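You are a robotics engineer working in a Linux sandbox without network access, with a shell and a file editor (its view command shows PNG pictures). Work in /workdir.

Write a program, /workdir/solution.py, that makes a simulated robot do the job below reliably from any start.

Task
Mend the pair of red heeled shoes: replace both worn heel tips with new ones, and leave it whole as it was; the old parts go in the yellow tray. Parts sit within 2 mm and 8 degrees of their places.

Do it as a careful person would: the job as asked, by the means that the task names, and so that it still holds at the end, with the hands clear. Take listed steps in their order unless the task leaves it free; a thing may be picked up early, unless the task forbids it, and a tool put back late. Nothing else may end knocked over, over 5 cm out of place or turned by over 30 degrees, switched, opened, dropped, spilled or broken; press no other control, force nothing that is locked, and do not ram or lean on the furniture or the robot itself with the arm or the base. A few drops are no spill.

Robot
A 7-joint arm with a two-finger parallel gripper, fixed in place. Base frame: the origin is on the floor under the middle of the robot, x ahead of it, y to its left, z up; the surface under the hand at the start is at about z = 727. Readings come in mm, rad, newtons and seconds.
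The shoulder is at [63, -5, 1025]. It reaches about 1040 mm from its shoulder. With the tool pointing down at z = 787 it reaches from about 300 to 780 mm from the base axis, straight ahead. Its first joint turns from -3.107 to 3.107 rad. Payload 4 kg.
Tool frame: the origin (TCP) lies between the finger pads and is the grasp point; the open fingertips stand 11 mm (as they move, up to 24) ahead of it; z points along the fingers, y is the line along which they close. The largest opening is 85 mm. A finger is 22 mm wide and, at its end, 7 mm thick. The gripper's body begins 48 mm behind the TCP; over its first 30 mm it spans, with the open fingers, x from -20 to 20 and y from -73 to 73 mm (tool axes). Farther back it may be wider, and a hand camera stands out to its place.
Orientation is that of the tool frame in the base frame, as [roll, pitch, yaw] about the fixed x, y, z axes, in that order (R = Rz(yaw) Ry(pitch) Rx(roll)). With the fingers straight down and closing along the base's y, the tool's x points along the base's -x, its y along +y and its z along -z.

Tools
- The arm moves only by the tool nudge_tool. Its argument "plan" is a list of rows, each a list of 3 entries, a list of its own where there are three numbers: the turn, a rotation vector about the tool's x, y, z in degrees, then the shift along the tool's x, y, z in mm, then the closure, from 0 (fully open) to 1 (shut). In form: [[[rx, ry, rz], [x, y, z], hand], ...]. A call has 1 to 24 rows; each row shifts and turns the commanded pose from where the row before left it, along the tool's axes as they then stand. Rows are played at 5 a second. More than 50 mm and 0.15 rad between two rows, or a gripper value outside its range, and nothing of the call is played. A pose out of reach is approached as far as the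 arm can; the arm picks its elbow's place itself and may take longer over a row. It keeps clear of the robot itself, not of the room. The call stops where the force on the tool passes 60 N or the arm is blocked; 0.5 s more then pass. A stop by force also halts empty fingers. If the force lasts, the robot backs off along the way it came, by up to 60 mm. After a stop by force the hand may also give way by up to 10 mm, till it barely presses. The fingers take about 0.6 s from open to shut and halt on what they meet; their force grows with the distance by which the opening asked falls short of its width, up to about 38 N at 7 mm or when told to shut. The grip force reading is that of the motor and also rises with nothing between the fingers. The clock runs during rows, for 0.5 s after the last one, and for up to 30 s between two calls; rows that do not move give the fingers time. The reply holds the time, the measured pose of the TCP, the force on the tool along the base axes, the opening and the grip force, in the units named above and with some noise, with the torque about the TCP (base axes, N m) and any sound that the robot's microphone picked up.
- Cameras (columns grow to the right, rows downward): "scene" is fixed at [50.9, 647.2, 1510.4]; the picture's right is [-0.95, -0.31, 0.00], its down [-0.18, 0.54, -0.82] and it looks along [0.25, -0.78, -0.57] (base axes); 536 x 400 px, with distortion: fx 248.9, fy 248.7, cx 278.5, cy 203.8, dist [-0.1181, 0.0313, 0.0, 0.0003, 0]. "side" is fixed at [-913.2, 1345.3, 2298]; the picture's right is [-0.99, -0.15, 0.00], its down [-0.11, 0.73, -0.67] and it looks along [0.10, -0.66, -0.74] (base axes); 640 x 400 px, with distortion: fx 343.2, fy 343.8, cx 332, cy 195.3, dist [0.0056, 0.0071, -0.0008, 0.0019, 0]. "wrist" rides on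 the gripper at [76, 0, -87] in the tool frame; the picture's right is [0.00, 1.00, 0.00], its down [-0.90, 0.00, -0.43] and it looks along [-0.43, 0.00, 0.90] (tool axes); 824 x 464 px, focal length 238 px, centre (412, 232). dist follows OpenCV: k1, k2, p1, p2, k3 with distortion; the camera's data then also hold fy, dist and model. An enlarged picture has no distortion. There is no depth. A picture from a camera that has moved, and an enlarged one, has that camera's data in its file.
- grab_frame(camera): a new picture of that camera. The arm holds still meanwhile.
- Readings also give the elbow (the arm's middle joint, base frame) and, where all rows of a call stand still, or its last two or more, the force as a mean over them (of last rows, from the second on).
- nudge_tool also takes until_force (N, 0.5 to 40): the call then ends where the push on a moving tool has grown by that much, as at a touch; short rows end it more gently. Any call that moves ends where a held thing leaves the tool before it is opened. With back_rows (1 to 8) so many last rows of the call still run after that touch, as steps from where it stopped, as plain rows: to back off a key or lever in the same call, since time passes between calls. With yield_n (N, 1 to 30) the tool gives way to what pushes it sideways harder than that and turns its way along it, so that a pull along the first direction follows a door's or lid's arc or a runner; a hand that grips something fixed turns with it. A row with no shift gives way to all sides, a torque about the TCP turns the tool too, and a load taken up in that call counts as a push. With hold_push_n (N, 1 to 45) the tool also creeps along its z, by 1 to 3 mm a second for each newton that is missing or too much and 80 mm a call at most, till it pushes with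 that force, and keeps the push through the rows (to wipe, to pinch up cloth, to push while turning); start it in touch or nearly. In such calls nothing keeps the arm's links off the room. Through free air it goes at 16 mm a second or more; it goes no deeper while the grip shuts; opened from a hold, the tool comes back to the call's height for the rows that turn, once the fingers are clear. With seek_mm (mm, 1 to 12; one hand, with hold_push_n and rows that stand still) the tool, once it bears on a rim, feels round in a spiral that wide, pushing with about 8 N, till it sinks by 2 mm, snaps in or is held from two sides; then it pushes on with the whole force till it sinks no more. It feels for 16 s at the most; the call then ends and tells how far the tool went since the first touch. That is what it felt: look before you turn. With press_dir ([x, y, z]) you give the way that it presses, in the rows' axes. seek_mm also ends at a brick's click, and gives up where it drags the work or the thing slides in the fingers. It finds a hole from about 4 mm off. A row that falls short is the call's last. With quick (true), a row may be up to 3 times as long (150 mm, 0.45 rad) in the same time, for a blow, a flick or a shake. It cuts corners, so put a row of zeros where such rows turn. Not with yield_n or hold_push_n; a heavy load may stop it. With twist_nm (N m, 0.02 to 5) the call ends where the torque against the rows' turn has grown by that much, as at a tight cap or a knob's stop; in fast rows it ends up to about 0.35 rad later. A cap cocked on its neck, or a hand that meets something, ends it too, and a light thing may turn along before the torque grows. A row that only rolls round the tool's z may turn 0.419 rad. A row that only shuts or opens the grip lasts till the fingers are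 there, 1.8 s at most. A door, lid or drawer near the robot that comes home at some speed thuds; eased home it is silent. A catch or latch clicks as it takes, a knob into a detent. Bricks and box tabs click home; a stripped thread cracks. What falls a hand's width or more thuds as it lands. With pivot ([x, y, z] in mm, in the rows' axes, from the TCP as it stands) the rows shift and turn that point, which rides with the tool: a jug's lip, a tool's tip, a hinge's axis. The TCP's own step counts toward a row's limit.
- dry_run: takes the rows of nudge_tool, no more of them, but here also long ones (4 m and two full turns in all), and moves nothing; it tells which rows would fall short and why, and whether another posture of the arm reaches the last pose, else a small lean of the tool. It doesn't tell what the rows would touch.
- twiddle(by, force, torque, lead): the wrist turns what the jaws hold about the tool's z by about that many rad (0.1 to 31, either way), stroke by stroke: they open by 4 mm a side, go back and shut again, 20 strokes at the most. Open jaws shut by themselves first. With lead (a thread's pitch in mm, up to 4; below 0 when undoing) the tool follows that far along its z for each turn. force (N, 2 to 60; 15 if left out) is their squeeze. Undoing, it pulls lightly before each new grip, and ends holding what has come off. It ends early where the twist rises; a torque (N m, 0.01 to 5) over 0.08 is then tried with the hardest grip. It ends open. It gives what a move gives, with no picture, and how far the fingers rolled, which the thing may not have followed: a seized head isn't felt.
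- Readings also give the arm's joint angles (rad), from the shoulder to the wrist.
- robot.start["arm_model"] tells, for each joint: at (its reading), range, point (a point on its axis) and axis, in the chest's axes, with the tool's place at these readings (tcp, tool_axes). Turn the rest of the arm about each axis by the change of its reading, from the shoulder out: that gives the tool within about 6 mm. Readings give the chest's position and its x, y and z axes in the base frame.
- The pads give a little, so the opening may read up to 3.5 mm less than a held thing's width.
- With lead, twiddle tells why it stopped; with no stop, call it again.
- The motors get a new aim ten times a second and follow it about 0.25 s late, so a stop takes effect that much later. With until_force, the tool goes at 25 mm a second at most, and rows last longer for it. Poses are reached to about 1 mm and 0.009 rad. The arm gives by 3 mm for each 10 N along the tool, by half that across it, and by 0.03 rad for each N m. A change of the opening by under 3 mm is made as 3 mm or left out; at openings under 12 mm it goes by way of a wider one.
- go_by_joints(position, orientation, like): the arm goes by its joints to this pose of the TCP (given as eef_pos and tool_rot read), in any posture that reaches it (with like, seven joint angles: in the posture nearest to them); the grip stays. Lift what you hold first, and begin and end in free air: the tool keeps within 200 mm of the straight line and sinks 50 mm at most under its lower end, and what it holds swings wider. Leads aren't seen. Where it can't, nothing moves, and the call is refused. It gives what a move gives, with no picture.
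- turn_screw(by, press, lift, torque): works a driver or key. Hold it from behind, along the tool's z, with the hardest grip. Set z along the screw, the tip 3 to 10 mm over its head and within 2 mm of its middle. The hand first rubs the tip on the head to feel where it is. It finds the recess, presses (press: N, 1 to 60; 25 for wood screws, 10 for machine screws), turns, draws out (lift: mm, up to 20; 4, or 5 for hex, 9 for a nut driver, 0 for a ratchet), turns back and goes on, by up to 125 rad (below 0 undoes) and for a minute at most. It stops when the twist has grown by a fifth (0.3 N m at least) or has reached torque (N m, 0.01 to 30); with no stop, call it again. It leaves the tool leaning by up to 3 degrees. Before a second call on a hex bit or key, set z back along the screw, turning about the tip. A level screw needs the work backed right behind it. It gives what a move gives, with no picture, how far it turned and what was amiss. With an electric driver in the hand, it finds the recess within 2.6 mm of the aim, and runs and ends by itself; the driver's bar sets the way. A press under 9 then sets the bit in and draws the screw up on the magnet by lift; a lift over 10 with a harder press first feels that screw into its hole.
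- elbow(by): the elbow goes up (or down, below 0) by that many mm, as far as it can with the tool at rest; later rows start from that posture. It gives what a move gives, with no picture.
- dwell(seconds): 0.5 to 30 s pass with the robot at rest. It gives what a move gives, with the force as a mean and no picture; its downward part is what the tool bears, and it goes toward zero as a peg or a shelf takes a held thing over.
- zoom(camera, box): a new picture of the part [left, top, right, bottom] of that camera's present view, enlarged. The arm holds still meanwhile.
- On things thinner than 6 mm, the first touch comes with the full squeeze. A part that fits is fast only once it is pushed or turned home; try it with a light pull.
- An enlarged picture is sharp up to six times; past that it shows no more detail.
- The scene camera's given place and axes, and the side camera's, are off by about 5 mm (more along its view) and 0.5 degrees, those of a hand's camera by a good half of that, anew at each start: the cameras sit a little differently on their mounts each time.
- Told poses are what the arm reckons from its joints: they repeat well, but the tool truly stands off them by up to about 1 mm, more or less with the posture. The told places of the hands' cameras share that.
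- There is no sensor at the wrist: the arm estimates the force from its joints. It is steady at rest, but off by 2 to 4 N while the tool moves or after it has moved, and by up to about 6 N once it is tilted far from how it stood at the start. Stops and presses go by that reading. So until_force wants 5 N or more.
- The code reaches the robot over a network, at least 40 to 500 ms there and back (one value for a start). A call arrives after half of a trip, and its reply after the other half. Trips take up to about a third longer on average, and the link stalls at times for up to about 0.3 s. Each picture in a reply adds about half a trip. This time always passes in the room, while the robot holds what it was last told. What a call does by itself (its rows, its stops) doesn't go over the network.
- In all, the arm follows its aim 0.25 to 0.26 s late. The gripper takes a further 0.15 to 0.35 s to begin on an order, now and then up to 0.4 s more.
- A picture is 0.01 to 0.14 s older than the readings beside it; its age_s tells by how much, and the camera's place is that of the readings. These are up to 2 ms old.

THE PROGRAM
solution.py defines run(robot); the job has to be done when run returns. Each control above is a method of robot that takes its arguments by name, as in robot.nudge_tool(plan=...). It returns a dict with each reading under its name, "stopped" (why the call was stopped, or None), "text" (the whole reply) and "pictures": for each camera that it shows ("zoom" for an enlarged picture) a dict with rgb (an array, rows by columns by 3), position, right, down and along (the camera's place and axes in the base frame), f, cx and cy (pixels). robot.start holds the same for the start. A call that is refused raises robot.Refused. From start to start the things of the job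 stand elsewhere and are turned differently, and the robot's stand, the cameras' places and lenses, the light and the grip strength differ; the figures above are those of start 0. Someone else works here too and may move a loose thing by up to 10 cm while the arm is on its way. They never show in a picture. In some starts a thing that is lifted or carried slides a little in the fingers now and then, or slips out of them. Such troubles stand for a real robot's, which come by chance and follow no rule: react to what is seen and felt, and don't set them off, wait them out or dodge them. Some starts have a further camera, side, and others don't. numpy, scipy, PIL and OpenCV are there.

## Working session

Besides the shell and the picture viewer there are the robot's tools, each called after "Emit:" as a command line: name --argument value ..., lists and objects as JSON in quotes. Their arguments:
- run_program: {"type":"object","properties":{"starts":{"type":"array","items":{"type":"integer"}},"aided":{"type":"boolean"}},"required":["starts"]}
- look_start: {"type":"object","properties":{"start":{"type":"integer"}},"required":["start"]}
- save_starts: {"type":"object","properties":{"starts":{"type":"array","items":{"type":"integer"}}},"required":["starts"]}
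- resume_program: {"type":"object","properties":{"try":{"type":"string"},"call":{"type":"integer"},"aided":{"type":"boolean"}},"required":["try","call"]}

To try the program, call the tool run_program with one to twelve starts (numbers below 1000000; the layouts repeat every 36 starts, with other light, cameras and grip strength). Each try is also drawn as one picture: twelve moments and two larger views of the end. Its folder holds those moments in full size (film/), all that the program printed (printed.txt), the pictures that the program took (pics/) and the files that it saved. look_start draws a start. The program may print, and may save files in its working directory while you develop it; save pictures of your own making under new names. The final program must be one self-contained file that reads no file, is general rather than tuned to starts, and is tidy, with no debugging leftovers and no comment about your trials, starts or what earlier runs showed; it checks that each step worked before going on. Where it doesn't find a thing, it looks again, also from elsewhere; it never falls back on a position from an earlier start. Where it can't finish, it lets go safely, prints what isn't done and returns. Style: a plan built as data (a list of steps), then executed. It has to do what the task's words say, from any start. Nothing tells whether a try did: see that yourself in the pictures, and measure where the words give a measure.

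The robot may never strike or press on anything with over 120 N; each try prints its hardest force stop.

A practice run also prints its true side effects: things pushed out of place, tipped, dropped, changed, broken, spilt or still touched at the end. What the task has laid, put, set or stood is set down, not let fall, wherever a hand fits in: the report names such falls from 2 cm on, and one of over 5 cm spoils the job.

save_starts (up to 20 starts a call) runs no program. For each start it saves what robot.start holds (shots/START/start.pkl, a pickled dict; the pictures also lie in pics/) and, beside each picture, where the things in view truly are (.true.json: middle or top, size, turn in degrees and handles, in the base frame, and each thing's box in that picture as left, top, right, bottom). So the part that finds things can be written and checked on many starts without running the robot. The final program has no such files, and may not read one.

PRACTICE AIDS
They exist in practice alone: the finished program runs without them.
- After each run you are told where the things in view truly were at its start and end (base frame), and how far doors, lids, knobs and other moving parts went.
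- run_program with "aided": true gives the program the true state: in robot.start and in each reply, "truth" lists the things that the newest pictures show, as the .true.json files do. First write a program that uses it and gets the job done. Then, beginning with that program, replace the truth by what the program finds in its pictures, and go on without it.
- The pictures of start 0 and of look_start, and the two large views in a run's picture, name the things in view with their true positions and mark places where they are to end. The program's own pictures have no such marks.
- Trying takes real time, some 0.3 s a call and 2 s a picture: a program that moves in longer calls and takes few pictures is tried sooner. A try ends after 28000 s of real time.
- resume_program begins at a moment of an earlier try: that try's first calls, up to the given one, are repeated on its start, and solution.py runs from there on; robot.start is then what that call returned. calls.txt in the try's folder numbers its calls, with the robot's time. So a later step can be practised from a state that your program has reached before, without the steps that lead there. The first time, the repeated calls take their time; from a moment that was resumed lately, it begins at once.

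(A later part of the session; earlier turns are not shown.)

```bash
cd /workdir && cat src/c_find.py src/d_space.py
```

```text
# ---------------------------------------------------------------- finding things

def blob_score(image, spacing, inner, outer, spare):
    """By how much a disc outshines its surround, leaving out the spare worst of 12 directions."""
    core = cv2.GaussianBlur(image, (0, 0), 0.5 * inner / spacing)
    soft = cv2.GaussianBlur(image, (0, 0), 3 / spacing)
    ring = [ndimage.shift(soft, np.round(outer / spacing * np.array([np.cos(a), np.sin(a)])), order=0, mode="nearest")
            for a in np.arange(12) * np.pi / 6]
    return core - np.sort(ring, 0)[11 - spare]


def bench_guesses(view, count):
    """Bench frames that fit two pale spots with dark between them and tan soles ahead, best first."""
    grid = plane_grid(pose((0, 0, BENCH_HEIGHT + TREAD_HEIGHT)), np.arange(0, 860, 2.0), np.arange(-800, 800, 2.0))
    pixels = view.project(grid)
    tone = view.read(view.tone, pixels)
    score = blob_score(1.5 * tone[..., 2] - 0.5 * tone[..., 0], 2.0, 13, 25, 1) * view.inside(pixels, 3)
    spots = [(score[i, j], grid[i, j]) for i, j in peaks(score, 13, 60) if score[i, j] > 0.1]
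    ranked = []
    for (a, right), (b, left) in itertools.permutations(spots, 2):
        misfit = abs(np.linalg.norm(left - right) - HEEL_GAP)
        if misfit < 14:
            across = unit(left - right)
            treads = pose((left + right) / 2, np.array([np.cross(across, Z), across, Z]).T)
            probes = plane_grid(shifted(treads, -8 * Z), (0, 90, 105, 120), (-HEEL_GAP / 2, 0, HEEL_GAP / 2))
            colour = view.read(view.tone, view.project(probes))
            soles, tips = colour[1:, ::2].mean(0), colour[0, ::2].mean(0)
            tan = np.minimum(soles[:, 0] - soles[:, 2] - tips[0] + tips[2], soles[:, 0] - colour[0, 1, 0]).min()
            ranked.append((min(a, b, 0.7) + min(tan, 0.6) - misfit / 50, shifted(treads, -TREAD_HEIGHT * Z)))
    return [frame for _, frame in sorted(ranked, key=lambda entry: -entry[0])[:count]]


def seat_of(bench, side):
    """The pose of a tip that sits on the left (1) or right (-1) heel."""
    return bench @ pose((0, side * HEEL_GAP / 2, TREAD_HEIGHT))


def bench_under(seats):
    left, right = seats[LEFT][:3, 3], seats[RIGHT][:3, 3]
    across = left - right
    return pose((left + right) / 2 - TREAD_HEIGHT * Z, rot(np.arctan2(-across[0], across[1]) * Z))


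def find_upright(view, model, guess, play, turn, lift=8.0):
    """Fit a level thing that lies within play mm sideways, lift mm in height and turn rad of the guess."""
    shifts = lattice((X, Y), (play, play), 1.0)
    _, best = max((scan(view, model, guess @ pose(axes=rot(angle * Z)), shifts, 0.8)
                   for angle in np.arange(-turn, turn + 0.01, 0.08)), key=lambda result: result[0])
    return fit([view], model, best, (5, 5, lift, 0.001, 0.001, 0.2), (2.5, 2, 1.5, 1, 0.7, 0.5))


def bench_grid(view, room):
    """Points 2 mm apart just over the bench, their log colours, and which of them are in plain sight."""
    grid = plane_grid(shifted(room.bench, 14 * Z), np.arange(-150, 240, 2.0), np.arange(-480, 760, 2.0))
    pixels, local = view.project(grid), apply(inverse(room.bench), grid)
    shown = view.inside(pixels, 3) & (pixels[..., 1] < view.centre[1] + 0.06 * view.f)  # the fingers begin there
    shown &= ((local[..., :2] > BENCH_TOP[0:4:2]) & (local[..., :2] < BENCH_TOP[1:4:2])).all(-1)
    shown[shown] = room.in_sight(view.eye, grid[shown])
    return grid, view.read(view.tone, pixels), shown


def find_tray(view, room):
    """The yellow tray's pose and the share of its outline that shows, or None."""
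    grid, tone, shown = bench_grid(view, room)
    if not shown.any():
        return None
    _, green, blue = np.exp(tone).transpose(2, 0, 1)
    yellow = np.clip((green - blue - np.median((green - blue)[shown])) / np.median(green[shown]), 0, 0.3) / 0.3
    span = np.arange(-100, 101, 2.0)
    best = (0.25, None)
    for yaw in np.radians(np.arange(-90, 90, 3)):
        depth = (TRAY_HALF - np.abs(plane_grid(pose(axes=rot(-yaw * Z)), span, span)[..., :2])).min(-1) + 2
        kernel = (np.clip(depth / 2, -1, 1) * np.where(depth > 0, depth < 16, depth > -14)).astype(np.float32)
        kernel /= np.abs(kernel).sum()
        score = cv2.filter2D((2 * yellow - 1) * shown, -1, kernel, borderType=cv2.BORDER_CONSTANT)
        cell = np.unravel_index(np.argmax(score), score.shape)
        if score[cell] > best[0]:
            best = (score[cell], cell, yaw, np.abs(kernel))
    if best[1] is None:
        return None
    score, cell, yaw, weight = best
    share = cv2.filter2D(shown.astype(np.float32), -1, weight, borderType=cv2.BORDER_CONSTANT)[cell]
    tray = pose(grid[cell] - 14 * Z, room.bench[:3, :3] @ rot(yaw * Z))
    return (tray, share) if share > 0.4 and score > 0.55 * share else None


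def tray_is_there(view, tray):
    """Whether the picture shows yellow wherever it should show the tray's rim."""
    ticks = np.linspace(-0.8, 0.8, 9)
    rim = np.array([(a, b) for side in (-1, 1) for t in ticks for a, b in ((side, t), (t, side))]) * np.subtract(TRAY_HALF, 5)
    pixels = view.project(apply(tray, np.column_stack([rim, np.full(len(rim), TRAY_RIM - 4)])))
    pixels = pixels[view.inside(pixels, 3) & (pixels[:, 1] < view.centre[1] - 0.1 * view.f)]
    if len(pixels) < 4:
        return True
    tone = view.read(view.tone, pixels[None])[0]
    return np.mean(tone[:, 1] - tone[:, 2] > 0.55) > 0.6


def tip_spots(view, room, kind):
    """Points where a loose tip of this kind may lie, with a score each, best first."""
    grid, tone, shown = bench_grid(view, room)
    score = blob_score(-tone[..., 0] if kind == NEW else tone[..., 2], 2.0, 13, 28, 3) * ndimage.binary_erosion(shown)
    return [(score[i, j], grid[i, j]) for i, j in peaks(score, 15, 30) if score[i, j] > 0.05]


def evidence(view, model, frame):
    """How many of the model's edge samples the picture bears out, less a toll on all of them."""
    rows = model(apply(inverse(frame), view.eye))
    return (agreement(view, model, frame) - 0.4) * np.count_nonzero(rows[:, 7] != CREASE)


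def face_tone(view, frame):
    """The log brightness of that face of the plate which is turned to the eye."""
    face = shifted(frame, 0 if (view.eye - frame[:3, 3]) @ frame[:3, 2] > 0 else -THICK * frame[:3, 2])
    span = np.linspace(-11, 11, 12)
    return float(np.median(view.read(view.tone, view.project(plane_grid(face, span, span)))[..., 2]))


def find_tip(view, room, sketches, near):
    """The likeliest pose of a tip that lies about this point."""
    def merit(frame):
        hull = apply(frame, TIP_HULL)
        afloat, sunk = room.distance(hull, 20), room.bench[2, 3] - hull[:, 2].min()
        return evidence(view, sketches.model, frame) - 2 * max(afloat - 3, sunk - 3, 0)

    return max((fit([view], sketches.model, guess, (5, 5, 4, 0.2, 0.2, 0.2), (2.5, 2, 1.5, 1, 1, 0.7, 0.5, 0.5))
                for most_tilt, count in ((0.9, 6), (np.pi, 8)) for guess in sketches.guesses(view, near, most_tilt, count)),
               key=merit)


def find_held(view, plain_model, tool, guess):
    """The pose of a tip that is squashed between the pads and may have slid or swung, and how well it fits."""
    axes = tool[:3, :3]
    line = axes[:, 1] @ guess[:3, :3]

    def model(eye):
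        rows = plain_model(eye)
        rows[:, :3] -= SQUASH * np.outer((rows[:, :3] - Sketches.MIDDLE) @ line, line)
        return rows

    guess = shifted(guess, -((apply(guess, Sketches.MIDDLE) - tool[:3, 3]) @ axes[:, 1]) * axes[:, 1])
    shifts = lattice(axes.T[::2], (9, 9), 1.0)
    starts = sorted((scan(view, model, nudged(guess, np.append(np.zeros(3), swing * axes[:, 1])), shifts)
                     for swing in np.arange(-0.6, 0.61, 0.1)), key=lambda result: -result[0])
    restraint = np.kron(np.eye(2), axes.T) / np.array([3, 1, 3, 0.05, 0.1, 0.05])[:, None]
    fits = [fit([view], model, start, restraint, (2, 1.5, 1, 0.7, 0.5, 0.5))
            for start in [guess] + [start for _, start in starts[:5]]]
    frame = max(fits, key=lambda frame: agreement(view, model, frame, range(4)) - 0.005 * apart(frame, guess)[0])
    return frame, agreement(view, model, frame)


# ---------------------------------------------------------------- room to move
# Boxes are (x0, x1, y0, y1, z0, z1); drums are (radius, z0, z1).

BENCH_TOP = (-118, 210, -450, 1200, -40, 0)
SHOE = [(-31, 45, -33, 33, 0, 100), (-24, 22, -25, 25, 0, 114), (-17, 17, -17, 17, 0, TREAD_HEIGHT - THICK),
        (45, 70, -35, 35, 0, 126), (70, 100, -40, 40, 0, 148), (100, 205, -45, 45, 0, 154)]
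FIXTURES = {
    "bench": [BENCH_TOP],
    "walls": [(212, 600, -900, 1200, -40, 900), (-400, 600, -900, -450, -40, 900)],
    "stand": [(-43, 196, -106, 106, 0, 8), (130, 147, -103, 103, 0, 156)],
    "shoes": [np.add(box, np.array([0, 0, 1, 1, 0, 0]) * side * HEEL_GAP / 2) for box in SHOE for side in (1, -1)],
    "block": [(-43, 87, 147, 194, 0, 14.5)],
    "stud rack": [(-73, -39, 295, 622, 0, 14.5), (-66, -46, 305, 612, 0, 30)],
    "boot": [(46, 155, 321, 592, 0, 8), (62, 136, 322, 590, 0, 145), (44, 150, 345, 565, 0, 145)],
    "poster": [(10, 212, 620, 1200, 0, 420)],
}
TRAY_HALF, TRAY_RIM, TRAY_FLOOR = (65, 55), 28.0, 4.0
TRAY = [(-65, 65, -55, 55, 0, TRAY_FLOOR), (-65, -60, -55, 55, 0, TRAY_RIM), (60, 65, -55, 55, 0, TRAY_RIM),
        (-65, 65, -55, -50, 0, TRAY_RIM), (-65, 65, 50, 55, 0, TRAY_RIM)]
TIP = [(-RADIUS, RADIUS, -RADIUS, RADIUS, -THICK, 0), (-10, 10, -2, 2, -PIN_END, 0)]
HAND_BOXES = [(-28, 28, -38, 38, -85, -62), (30, 100, -22, 22, -125, -80), (40, 85, -48, 48, -175, -130),
              (-66, -30, -20, 20, -128, -82)]
HAND_DRUMS = [(39, -150, -85), (47, -360, -150)]
TRAVEL_HEIGHT = 215.0

TIP_PLATE = np.vstack([d_outline(RADIUS)[0] + h * Z for h in np.linspace(-THICK, 0, 7)]
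                      + [[(RADIUS, y, h)] for y in (-RADIUS, RADIUS) for h in np.linspace(-THICK, 0, 7)])
TIP_HULL = np.vstack([TIP_PLATE] + [circle((x, 0, -PIN_END + 0.3), 1.5, 6, 0)[:, :3] for x in (-PIN_X, PIN_X)])


def box_skin(box, spacing):
    ticks = [np.linspace(a, b, int(np.ceil((b - a) / spacing)) + 1) for a, b in np.reshape(box, (3, 2))]
    points = np.stack(np.meshgrid(*ticks), -1).reshape(-1, 3)
    return points[(np.isclose(points, box[0::2]) | np.isclose(points, box[1::2])).any(1)]


@functools.cache
def hand_skin(width):
    """Groups of points on the hand, in the tool's frame, each with the margin that it must keep."""
    face, end = width / 2, finger_reach(width)
    knuckle = min(68, 54 + 0.5 * width)
    pad = box_skin((-11, 11, face, face + 7, end - 24, end), 4)
    links = np.vstack([box_skin(box, 10) for box in (
        (-8, 8, face + 7, face + 13, end - 40, end - 11), (-14, 14, face, face + 18, end - 48, end - 36),
        (-19.5, 19.5, face - 4, face + 32, end - 62, end - 44), (-19.5, 19.5, 20, knuckle, -88, -58),
        (-19.5, 19.5, face, (face + 32 + knuckle) / 2, -58, end - 62))])
    body = np.vstack([box_skin(box, 16) for box in HAND_BOXES]
                     + [circle(z * Z, radius, 16, 0)[:, :3] for radius, low, high in HAND_DRUMS
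                        for z in np.linspace(low, high, 8)])
    mirror = np.array([1, -1, 1])
    return [(np.vstack([pad, pad * mirror]), 0.8), (np.vstack([links, links * mirror]), 2.5), (body, 4.0)]


class Room:
    """What stands about, as groups of boxes that each have a frame."""

    def __init__(self, bench, others=()):
        self.bench = bench
        groups = [(bench, sum(FIXTURES.values(), []))] + list(others)
        self.groups = [(inverse(frame), np.array(boxes, float)[:, 0::2], np.array(boxes, float)[:, 1::2])
                       for frame, boxes in groups]

    def distance(self, points, most):
        """The least distance from these points to anything, up to most."""
        for into, low, high in self.groups:
            local = apply(into, points)
            near = ((local.max(0) > low - most) & (local.min(0) < high + most)).all(1)
            if near.any():
                gaps = np.maximum(np.maximum(low[near, None] - local, local - high[near, None]), 0)
                most = min(most, np.sqrt((gaps ** 2).sum(2).min()))
        return most

    def clearance(self, tools, width, enough=6.0):
        """The room that the hand has to spare at these poses, up to enough; below 0 it has too little."""
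        for points, margin in hand_skin(round(width)):
            for tool in tools:
                enough = min(enough, self.distance(apply(tool, points), enough + margin) - margin)
                if enough < 0:
                    return enough
        return enough

    def in_sight(self, eye, points):
        """Which points no tall fixture hides from the eye."""
        into, low, high = self.groups[0]
        start, ends = apply(into, eye), apply(into, points)
        clear = np.ones(ends.shape[:-1], bool)
        ray = np.where(np.abs(ends - start) < 1e-6, 1e-6, ends - start)
        for a, b in zip(low, high):
            if b[2] > 50:
                near, far = (a - start) / ray, (b - start) / ray
                clear &= np.maximum(np.minimum(near, far).max(-1), 0) > np.minimum(np.maximum(near, far).min(-1), 1)
        return clear


# ---------------------------------------------------------------- grasps
# A grasp is the tool's pose in the tip's frame, with the width between the pads and a cost.

def square_grasps():
    """Grasps flat on two opposite walls of the plate that leave its underside free."""
    for quarter, pitch in itertools.product(range(4), np.radians(np.arange(-35, 26, 5))):
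        axes = hand_axes(quarter * np.pi / 2) @ rot(pitch * Y)
        depth = min(7.5, 10.5 - 11 * abs(np.sin(pitch)))
        pad_end = np.array([0 if quarter % 2 else 3, 0, -depth])
        yield pose(pad_end - finger_reach(2 * RADIUS) * axes[:, 2], axes), 2 * RADIUS, (pitch / 0.3) ** 2


def rough_grasps(tip):
    """Grasps in any direction that hold the plate by friction, for a tip that lies in this pose."""
    offsets = np.array(list(itertools.product(np.arange(-9, 10, 3), np.arange(-2, 18, 1.5))))
    for spin, roll, pitch in itertools.product(np.radians(np.arange(0, 360, 15)), np.radians([0, -15, 15, -30, 30]),
                                               np.radians(np.arange(-180, 180, 15))):
        axes = hand_axes(spin) @ rot(roll * X) @ rot(pitch * Y)
        down = -tip[2, :3] @ axes
        if down[2] < np.cos(np.radians(53)):
            continue
        local = (TIP_PLATE + THICK / 2 * Z) @ axes
        low, high = local[:, 1].min(), local[:, 1].max()
        touches = [local[np.abs(local[:, 1] - side) < 0.5][:, ::2] for side in (low, high)]
        skew = np.linalg.norm(touches[0][:, None] - touches[1], axis=2).min() / (high - low)
        if skew > 0.33:
            continue
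        hold = np.min([np.minimum(11 - np.abs(t[:, 0] - offsets[:, :1]), offsets[:, 1:] - t[:, 1]).max(1)
                       for t in touches], 0)
        sink = offsets @ down[::2] + 11 * abs(down[0]) + (high - low + 22) / 2 * abs(down[1])
        slanted = 0.5 * (abs(np.sin(2 * spin)) + abs(roll) / 0.4)
        for least in (2.5, 4.0, 6.0):
            if (hold >= least).any():
                x, z = offsets[np.argmin(np.where(hold >= least, sink + 0.05 * np.abs(offsets[:, 0]), np.inf))]
                place = axes @ (x, (low + high) / 2, z - finger_reach(high - low)) - THICK / 2 * Z
                yield pose(place, axes), high - low, 6 * skew + slanted + 6 / least


def overhang(grasp, width):
    """How far the pads stand out below the plate."""
    corners = [(x, y * width / 2, finger_reach(width)) for x in (-11, 11) for y in (-1, 1)]
    return -THICK - apply(grasp, corners)[:, 2].min()


def resting_postures():
    """Axes in which a tip stays when let go, each with a cost: best are those with the tread up."""
    return [(np.eye(3), 0.0), (rot(0.61 * X), 0.5), (rot(-0.61 * X), 0.5),
            (rot(np.pi / 2 * X), 8.0), (rot(-np.pi / 2 * X), 8.0), (rot(np.pi / 2 * Y), 8.0)]


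def stood_on(place, axes):
    """The pose in which a tip with these axes stands on this point."""
    hull = TIP_HULL @ axes.T
    return pose(place - np.append((hull.min(0) + hull.max(0))[:2] / 2, hull[:, 2].min()), axes)
```

```bash
cd /workdir && cat src/e_robot.py src/f_plan.py
```

```text
# ---------------------------------------------------------------- the robot

DOWN = np.diag([1.0, -1.0, -1.0])


def hand_axes(yaw, lean=(0, 0, 0)):
    """Tool axes: fingers down, camera toward yaw, then leaned by a level rotation vector."""
    return rot(np.array(lean, float)) @ rot(yaw * Z) @ DOWN


def yaw_and_lean(tool):
    axis = np.cross(-Z, tool[:3, 2])
    lean = unit(axis) * np.arctan2(np.linalg.norm(axis), -tool[2, 2])
    return heading(rot(-lean) @ tool[:3, :3]), lean


def blend(a, b, share):
    return pose(a[:3, 3] + share * (b[:3, 3] - a[:3, 3]), a[:3, :3] @ rot(share * rotvec(a[:3, :3].T @ b[:3, :3])))


class Arm:
    """Moves the tool to poses in the base frame and keeps the latest readings."""

    def __init__(self, robot):
        self.robot = robot
        self.closure = 0.0
        self.sounds = []
        self.note(robot.start)
        self.aim = self.tool
        joints = np.array(robot.start["arm_model"]["point"]) + robot.start["chest position"]
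        self.shoulder = np.append(joints[0, :2], joints[1, 2])
        self.wrist_length = np.linalg.norm(joints[5] - self.tool[:3, 3])
        self.length = np.linalg.norm(joints[3] - joints[1]) + np.linalg.norm(joints[5] - joints[3])

    def note(self, reply):
        self.tool = pose(reply["eef_pos"], Rotation.from_euler("xyz", reply["tool_rot"]).as_matrix())
        self.force = np.array(reply["contact_force"], float)
        self.width = reply["grip_width"]
        self.last_joint = reply["joint angles"][6]
        self.stopped = reply["stopped"]
        self.sounds += [line for line in reply["text"].splitlines() if line.startswith("heard")]

    def to_wrist(self, tool):
        return tool[:3, 3] - self.wrist_length * tool[:3, 2] - self.shoulder

    def bearing(self, tool):
        return np.arctan2(*self.to_wrist(tool)[1::-1])

    def twist(self, tool):
        """The last joint's angle at this pose, roughly, with the elbow up."""
        return wrap(yaw_and_lean(tool)[0] - self.bearing(tool))

    def spare_reach(self, tool):
        return self.length - 15 - np.linalg.norm(self.to_wrist(tool))

    def within_reach(self, tool):
        """The pose, with the hand leaned back toward the shoulder as far as the reach requires."""
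        axis = unit(np.cross(self.to_wrist(tool), Z))
        for angle in np.arange(0, 0.8, 0.03):
            leaned = pose(tool[:3, 3], rot(angle * axis) @ tool[:3, :3])
            if self.spare_reach(leaned) > 10:
                break
        return leaned

    def nearest(self, tool):
        """A pose near this one that is well within reach."""
        inward = -unit(self.to_wrist(tool) * (1, 1, 0))
        while self.spare_reach(tool) < -70 and inward @ self.to_wrist(tool) < 0:
            tool = shifted(tool, 10 * inward)
        while np.linalg.norm(self.to_wrist(tool)[:2]) < 250:
            tool = shifted(tool, -10 * inward)
        return self.within_reach(tool)

    def play(self, poses, touching=False, **options):
        """Run through the poses; returns whether nothing stopped the arm."""
        for first in range(0, len(poses), 24):
            rows = []
            for goal in poses[first:first + 24]:
                step = inverse(self.aim) @ goal
                rows.append([np.degrees(rotvec(step[:3, :3])).tolist(), step[:3, 3].tolist(), self.closure])
                self.aim = goal
            self.note(self.robot.nudge_tool(plan=rows, **options))
            gap, turn = apart(self.aim, self.tool)
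            if self.stopped:
                self.aim = self.tool
                return False
            if not touching:
                self.aim = self.tool if gap > 2.5 or turn > 0.02 else blend(self.aim, self.tool, 0.4)
        return True

    def through(self, stops, step=20.0, **options):
        """Go in straight lines from stop to stop, by rows of at most step mm."""
        poses = [self.aim]
        for stop in stops:
            start = poses[-1]
            gap, turn = apart(start, stop)
            count = int(max(gap / step, turn / 0.1)) + 1
            poses += [blend(start, stop, (k + 1) / count) for k in range(count)]
        return self.play(poses[1:], **options)

    def line(self, goal, step=20.0, **options):
        return self.through([goal], step, **options)

    def swing(self, goal, step=35.0):
        """Go to a pose in free air, turning the way round that the last joint allows."""
        for _ in range(4):
            start = self.aim
            (yaw, lean), (goal_yaw, goal_lean) = yaw_and_lean(start), yaw_and_lean(goal)
            turn = wrap(goal_yaw - yaw)
            ends_at = self.last_joint + wrap(self.twist(start) - self.last_joint) + turn
            ends_at -= wrap(self.bearing(goal) - self.bearing(start))
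            if abs(ends_at) > np.pi and abs(turn) > 0.1:
                turn -= 2 * np.pi * np.sign(ends_at)
            way = goal[:3, 3] - start[:3, 3]
            count = int(max(np.linalg.norm(way) / step, (abs(turn) + np.linalg.norm(goal_lean - lean)) / 0.13)) + 1
            self.play([pose(start[:3, 3] + t * way, hand_axes(yaw + t * turn, lean + t * (goal_lean - lean)))
                       for t in np.arange(1, count + 1) / count])
            gap, turn = apart(self.tool, goal)
            if self.stopped or (gap < 3 and turn < 0.025):
                break
        return not self.stopped and gap < 3 and turn < 0.025

    def seek(self, direction, force, span):
        """Creep on till the held thing bears, feel round for its hole, and push it in with this force."""
        self.play([self.aim] * 3, hold_push_n=force, seek_mm=span, press_dir=(direction @ self.aim[:3, :3]).tolist())

    def set_opening(self, width):
        """Have the fingers go to this opening along with the next move."""
        self.closure = float(np.clip(1 - width / 85.3, 0, 1))

    def open_to(self, width):
        self.set_opening(width)
        if abs(self.width - width) > 1.5:
            self.play([self.aim] * 3, touching=True)

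    def grip(self):
        self.open_to(0)


class Eye:
    """The hand camera, with its mount measured against the finger pads."""

    def __init__(self, robot, arm):
        self.robot, self.arm = robot, arm
        self.wide = View(robot.start["pictures"]["wrist"])
        self.in_tool = inverse(arm.tool) @ self.wide.frame
        self.mount = np.eye(4)

    def whole(self):
        return View(self.robot.grab_frame(camera="wrist")["pictures"]["wrist"], self.mount)

    def tool_of(self, view):
        """The tool's pose when this picture was taken."""
        return view.frame @ inverse(self.in_tool @ self.mount)

    def close_up(self, points, margin):
        """An enlarged picture that shows these points with a margin (mm) round them."""
        points = np.atleast_2d(points)
        self.wide.frame = self.arm.tool @ self.in_tool @ self.mount
        self.wide.eye = self.wide.frame[:3, 3]
        pixels, size = self.wide.project(points), self.wide.size
        border = 1.15 * margin * self.wide.scale(points.mean(0))
        low, high = pixels.min(0) - border, pixels.max(0) + border
        half = size / 2 * np.clip(((high - low) / size).max(), 1 / 6, 0.95)
        middle = np.clip((low + high) / 2, half, size - half)
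        box = [int(round(v)) for v in np.hstack([middle - half, middle + half])]
        return View(self.robot.zoom(camera="wrist", box=box)["pictures"]["zoom"], self.mount)

    def calibrate(self):
        """Measure the mount, with empty fingers; returns whether the pads were found."""
        tool, width = self.arm.tool, self.arm.width

        def model(_):
            return pad_edges(width)

        view = self.close_up(apply(tool, model(None)[:, :3]), 10)
        tool = self.tool_of(view)
        _, seen = scan(view, model, tool, lattice(view.frame[:3, :3].T, (7, 7, 14), 1.0))
        seen = fit([view], model, seen, (5, 5, 5, 0.002, 0.002, 0.002), (1.5, 1.2, 1, 0.7, 0.5, 0.5))
        if agreement(view, model, seen) < 0.6:
            return False
        self.mount = self.mount @ inverse(view.frame) @ tool @ inverse(seen) @ view.frame
        return True


# ---------------------------------------------------------------- planning

class Planner:
    """Chooses grasps and places that the arm reaches and the hand has room for."""

    def __init__(self, arm, room):
        self.arm, self.room = arm, room

    def way_up(self, tool):
        """Poses from this one up to the travel height, first sliding out along the pads."""
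        out = unit(Z - tool[2, 1] * tool[:3, 1])
        poses = [shifted(tool, step * out) for step in (0, 12, 24, 36)]
        start = poses[-1]
        rise = max(self.room.bench[2, 3] + TRAVEL_HEIGHT - start[2, 3], 0)
        return poses + [self.arm.within_reach(shifted(start, share * rise * Z)) for share in (0.25, 0.5, 0.75, 1)]

    def strain(self, tool):
        """How awkward a pose is for the arm; infinite where it is out of reach."""
        spare = self.arm.spare_reach(shifted(tool, 36 * Z))
        if spare < 0 or np.linalg.norm(self.arm.to_wrist(tool)[:2]) < 230:
            return np.inf
        lean = np.arccos(np.clip(-tool[2, 2], -1, 1))
        return (lean / 0.7) ** 2 + 3 * max(abs(self.arm.twist(tool)) - 2.3, 0) + max(30 - spare, 0) / 30

    def lookout(self, tip):
        """The point of the bench from above which the camera sees this tip best."""
        bench, outline = self.room.bench, apply(tip, TIP_PLATE[::5])
        x, y, _ = apply(inverse(bench), tip[:3, 3])

        def cost(spot):
            hidden = 1 - self.room.in_sight(apply(bench, (*spot, TRAVEL_HEIGHT + 87)), outline).mean()
            return 400 * hidden + np.hypot(spot[0] - x - 20, spot[1] - y)

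        return min(((min(x + dx, 150), y + dy) for dx in range(-70, 81, 30) for dy in range(-120, 121, 30)), key=cost)

    def best(self, options):
        """Of (cost, tool, width, result), the cheapest with room for the hand: (cost, opening, result)."""
        choice = (np.inf, None, None)
        for cost, tool, width, result in sorted(options, key=lambda option: option[0]):
            if cost >= choice[0]:
                break
            for play, extra in ((12, 0.0), (7, 0.8)):
                spare = self.room.clearance([tool], width + play)
                if spare >= 0:
                    spare = self.room.clearance(self.way_up(tool)[1:], width + play, spare)
                total = cost + extra + 3 * (1 - spare / 6) ** 2
                if spare >= 0 and total < choice[0]:
                    choice = (total, width + play, result)
        return choice

    def can_seat(self, seat, grasp, width):
        tool = seat @ grasp
        return (overhang(grasp, width) < 4 and -grasp[2, 2] > np.cos(0.72) and self.strain(tool) < np.inf
                and self.room.clearance([shifted(tool, 6 * Z)], width + 12) >= 0)

    def grasp_to_seat(self, tip, seat):
        """A grasp with which the tip can go straight onto the heel."""
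        return self.best([(cost + self.strain(tip @ grasp) + self.strain(seat @ grasp), tip @ grasp, width, (grasp, width))
                          for grasp, width, cost in square_grasps()
                          if tip[2, 2] > 0.5 and abs((tip @ grasp)[2, 1]) < 0.3 and self.can_seat(seat, grasp, width)])

    def grasp_to_move(self, tip, righting):
        """Any grasp that lifts the tip; with righting, one that can then lay it down tread up."""
        options = []
        for grasp, width, cost in itertools.chain(rough_grasps(tip), square_grasps()):
            tool = tip @ grasp
            if -tool[2, 2] > np.cos(np.radians(53)):
                if righting:
                    cost += min((extra + (np.arccos(np.clip(-(axes @ grasp[:3, :3])[2, 2], -1, 1)) / 0.8) ** 2
                                 for axes, extra in resting_postures() if self.can_lay(axes, grasp, width)), default=30)
                options.append((cost + self.strain(tool), tool, width, (grasp, width)))
        return self.best(options)

    @staticmethod
    def can_lay(axes, grasp, width):
        """Whether the fingers stay above a flat top as the tip comes to rest with these axes."""
        tool = stood_on(1.5 * Z, axes) @ grasp
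        corners = [(x, y * (width / 2 + 10.5), finger_reach(width)) for x in (-11, 11) for y in (-1, 1)]
        return -tool[2, 2] > np.cos(np.radians(53)) and apply(tool, corners)[:, 2].min() > 0.9

    def place_on_bench(self, grasp, width, near):
        """An open spot to lay the held tip on, as the tool's pose there."""
        bench, spots = self.room.bench, []
        for x, y in itertools.product(range(-60, 150, 20), range(-300, 300, 20)):
            spot = apply(bench, (x, y, 0))
            ring = circle(spot + 7 * Z, 42, 24, 0)[:, :3]
            if self.room.distance(np.vstack([ring, (ring + spot + 7 * Z) / 2]), 3) >= 3:
                headroom = self.room.distance((spot + 110 * Z)[None], 100)
                spots.append(((100 - headroom) / 15 + np.linalg.norm(spot - near) / 150, spot))
        options = []
        for (spot_cost, spot), (axes, cost) in itertools.product(sorted(spots, key=lambda s: s[0])[:12], resting_postures()):
            if self.can_lay(axes, grasp, width):
                for yaw in np.arange(12) * np.pi / 6:
                    tool = stood_on(spot + 1.5 * Z, rot(yaw * Z) @ axes) @ grasp
                    options.append((spot_cost + cost + self.strain(tool) + 0.2 * apart(tool, self.arm.tool)[1],
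                                    tool, width, tool))
        return self.best(options)

    def place_in_tray(self, tray, grasp, width, taken):
        """A spot on the tray's floor, apart from the tips already there, as the tool's pose."""
        options = []
        for x, y, quarter, lean in itertools.product((-30, 0, 30), (-14, 0, 14), range(4), (0, 0.15, 0.3, 0.45)):
            spot = apply(tray, (x, y, TRAY_FLOOR + 1))
            crowding = sum(max(55 - np.linalg.norm((spot - other[:3, 3])[:2]), 0) for other in taken) / 10
            axes = hand_axes(heading(tray) + quarter * np.pi / 2, lean * unit(np.cross(spot - self.arm.shoulder, Z)))
            tool = stood_on(spot, axes @ grasp[:3, :3].T) @ grasp
            tool = shifted(tool, max(spot[2] + 3 - apply(tool, hand_skin(round(width) + 12)[0][0])[:, 2].min(), 0) * Z)
            cost = crowding + abs(y) / 20 + (x == 0) + 0.3 * apart(tool, self.arm.tool)[1]
            options.append((cost + self.strain(tool), tool, width, tool))
        return self.best(options)
```

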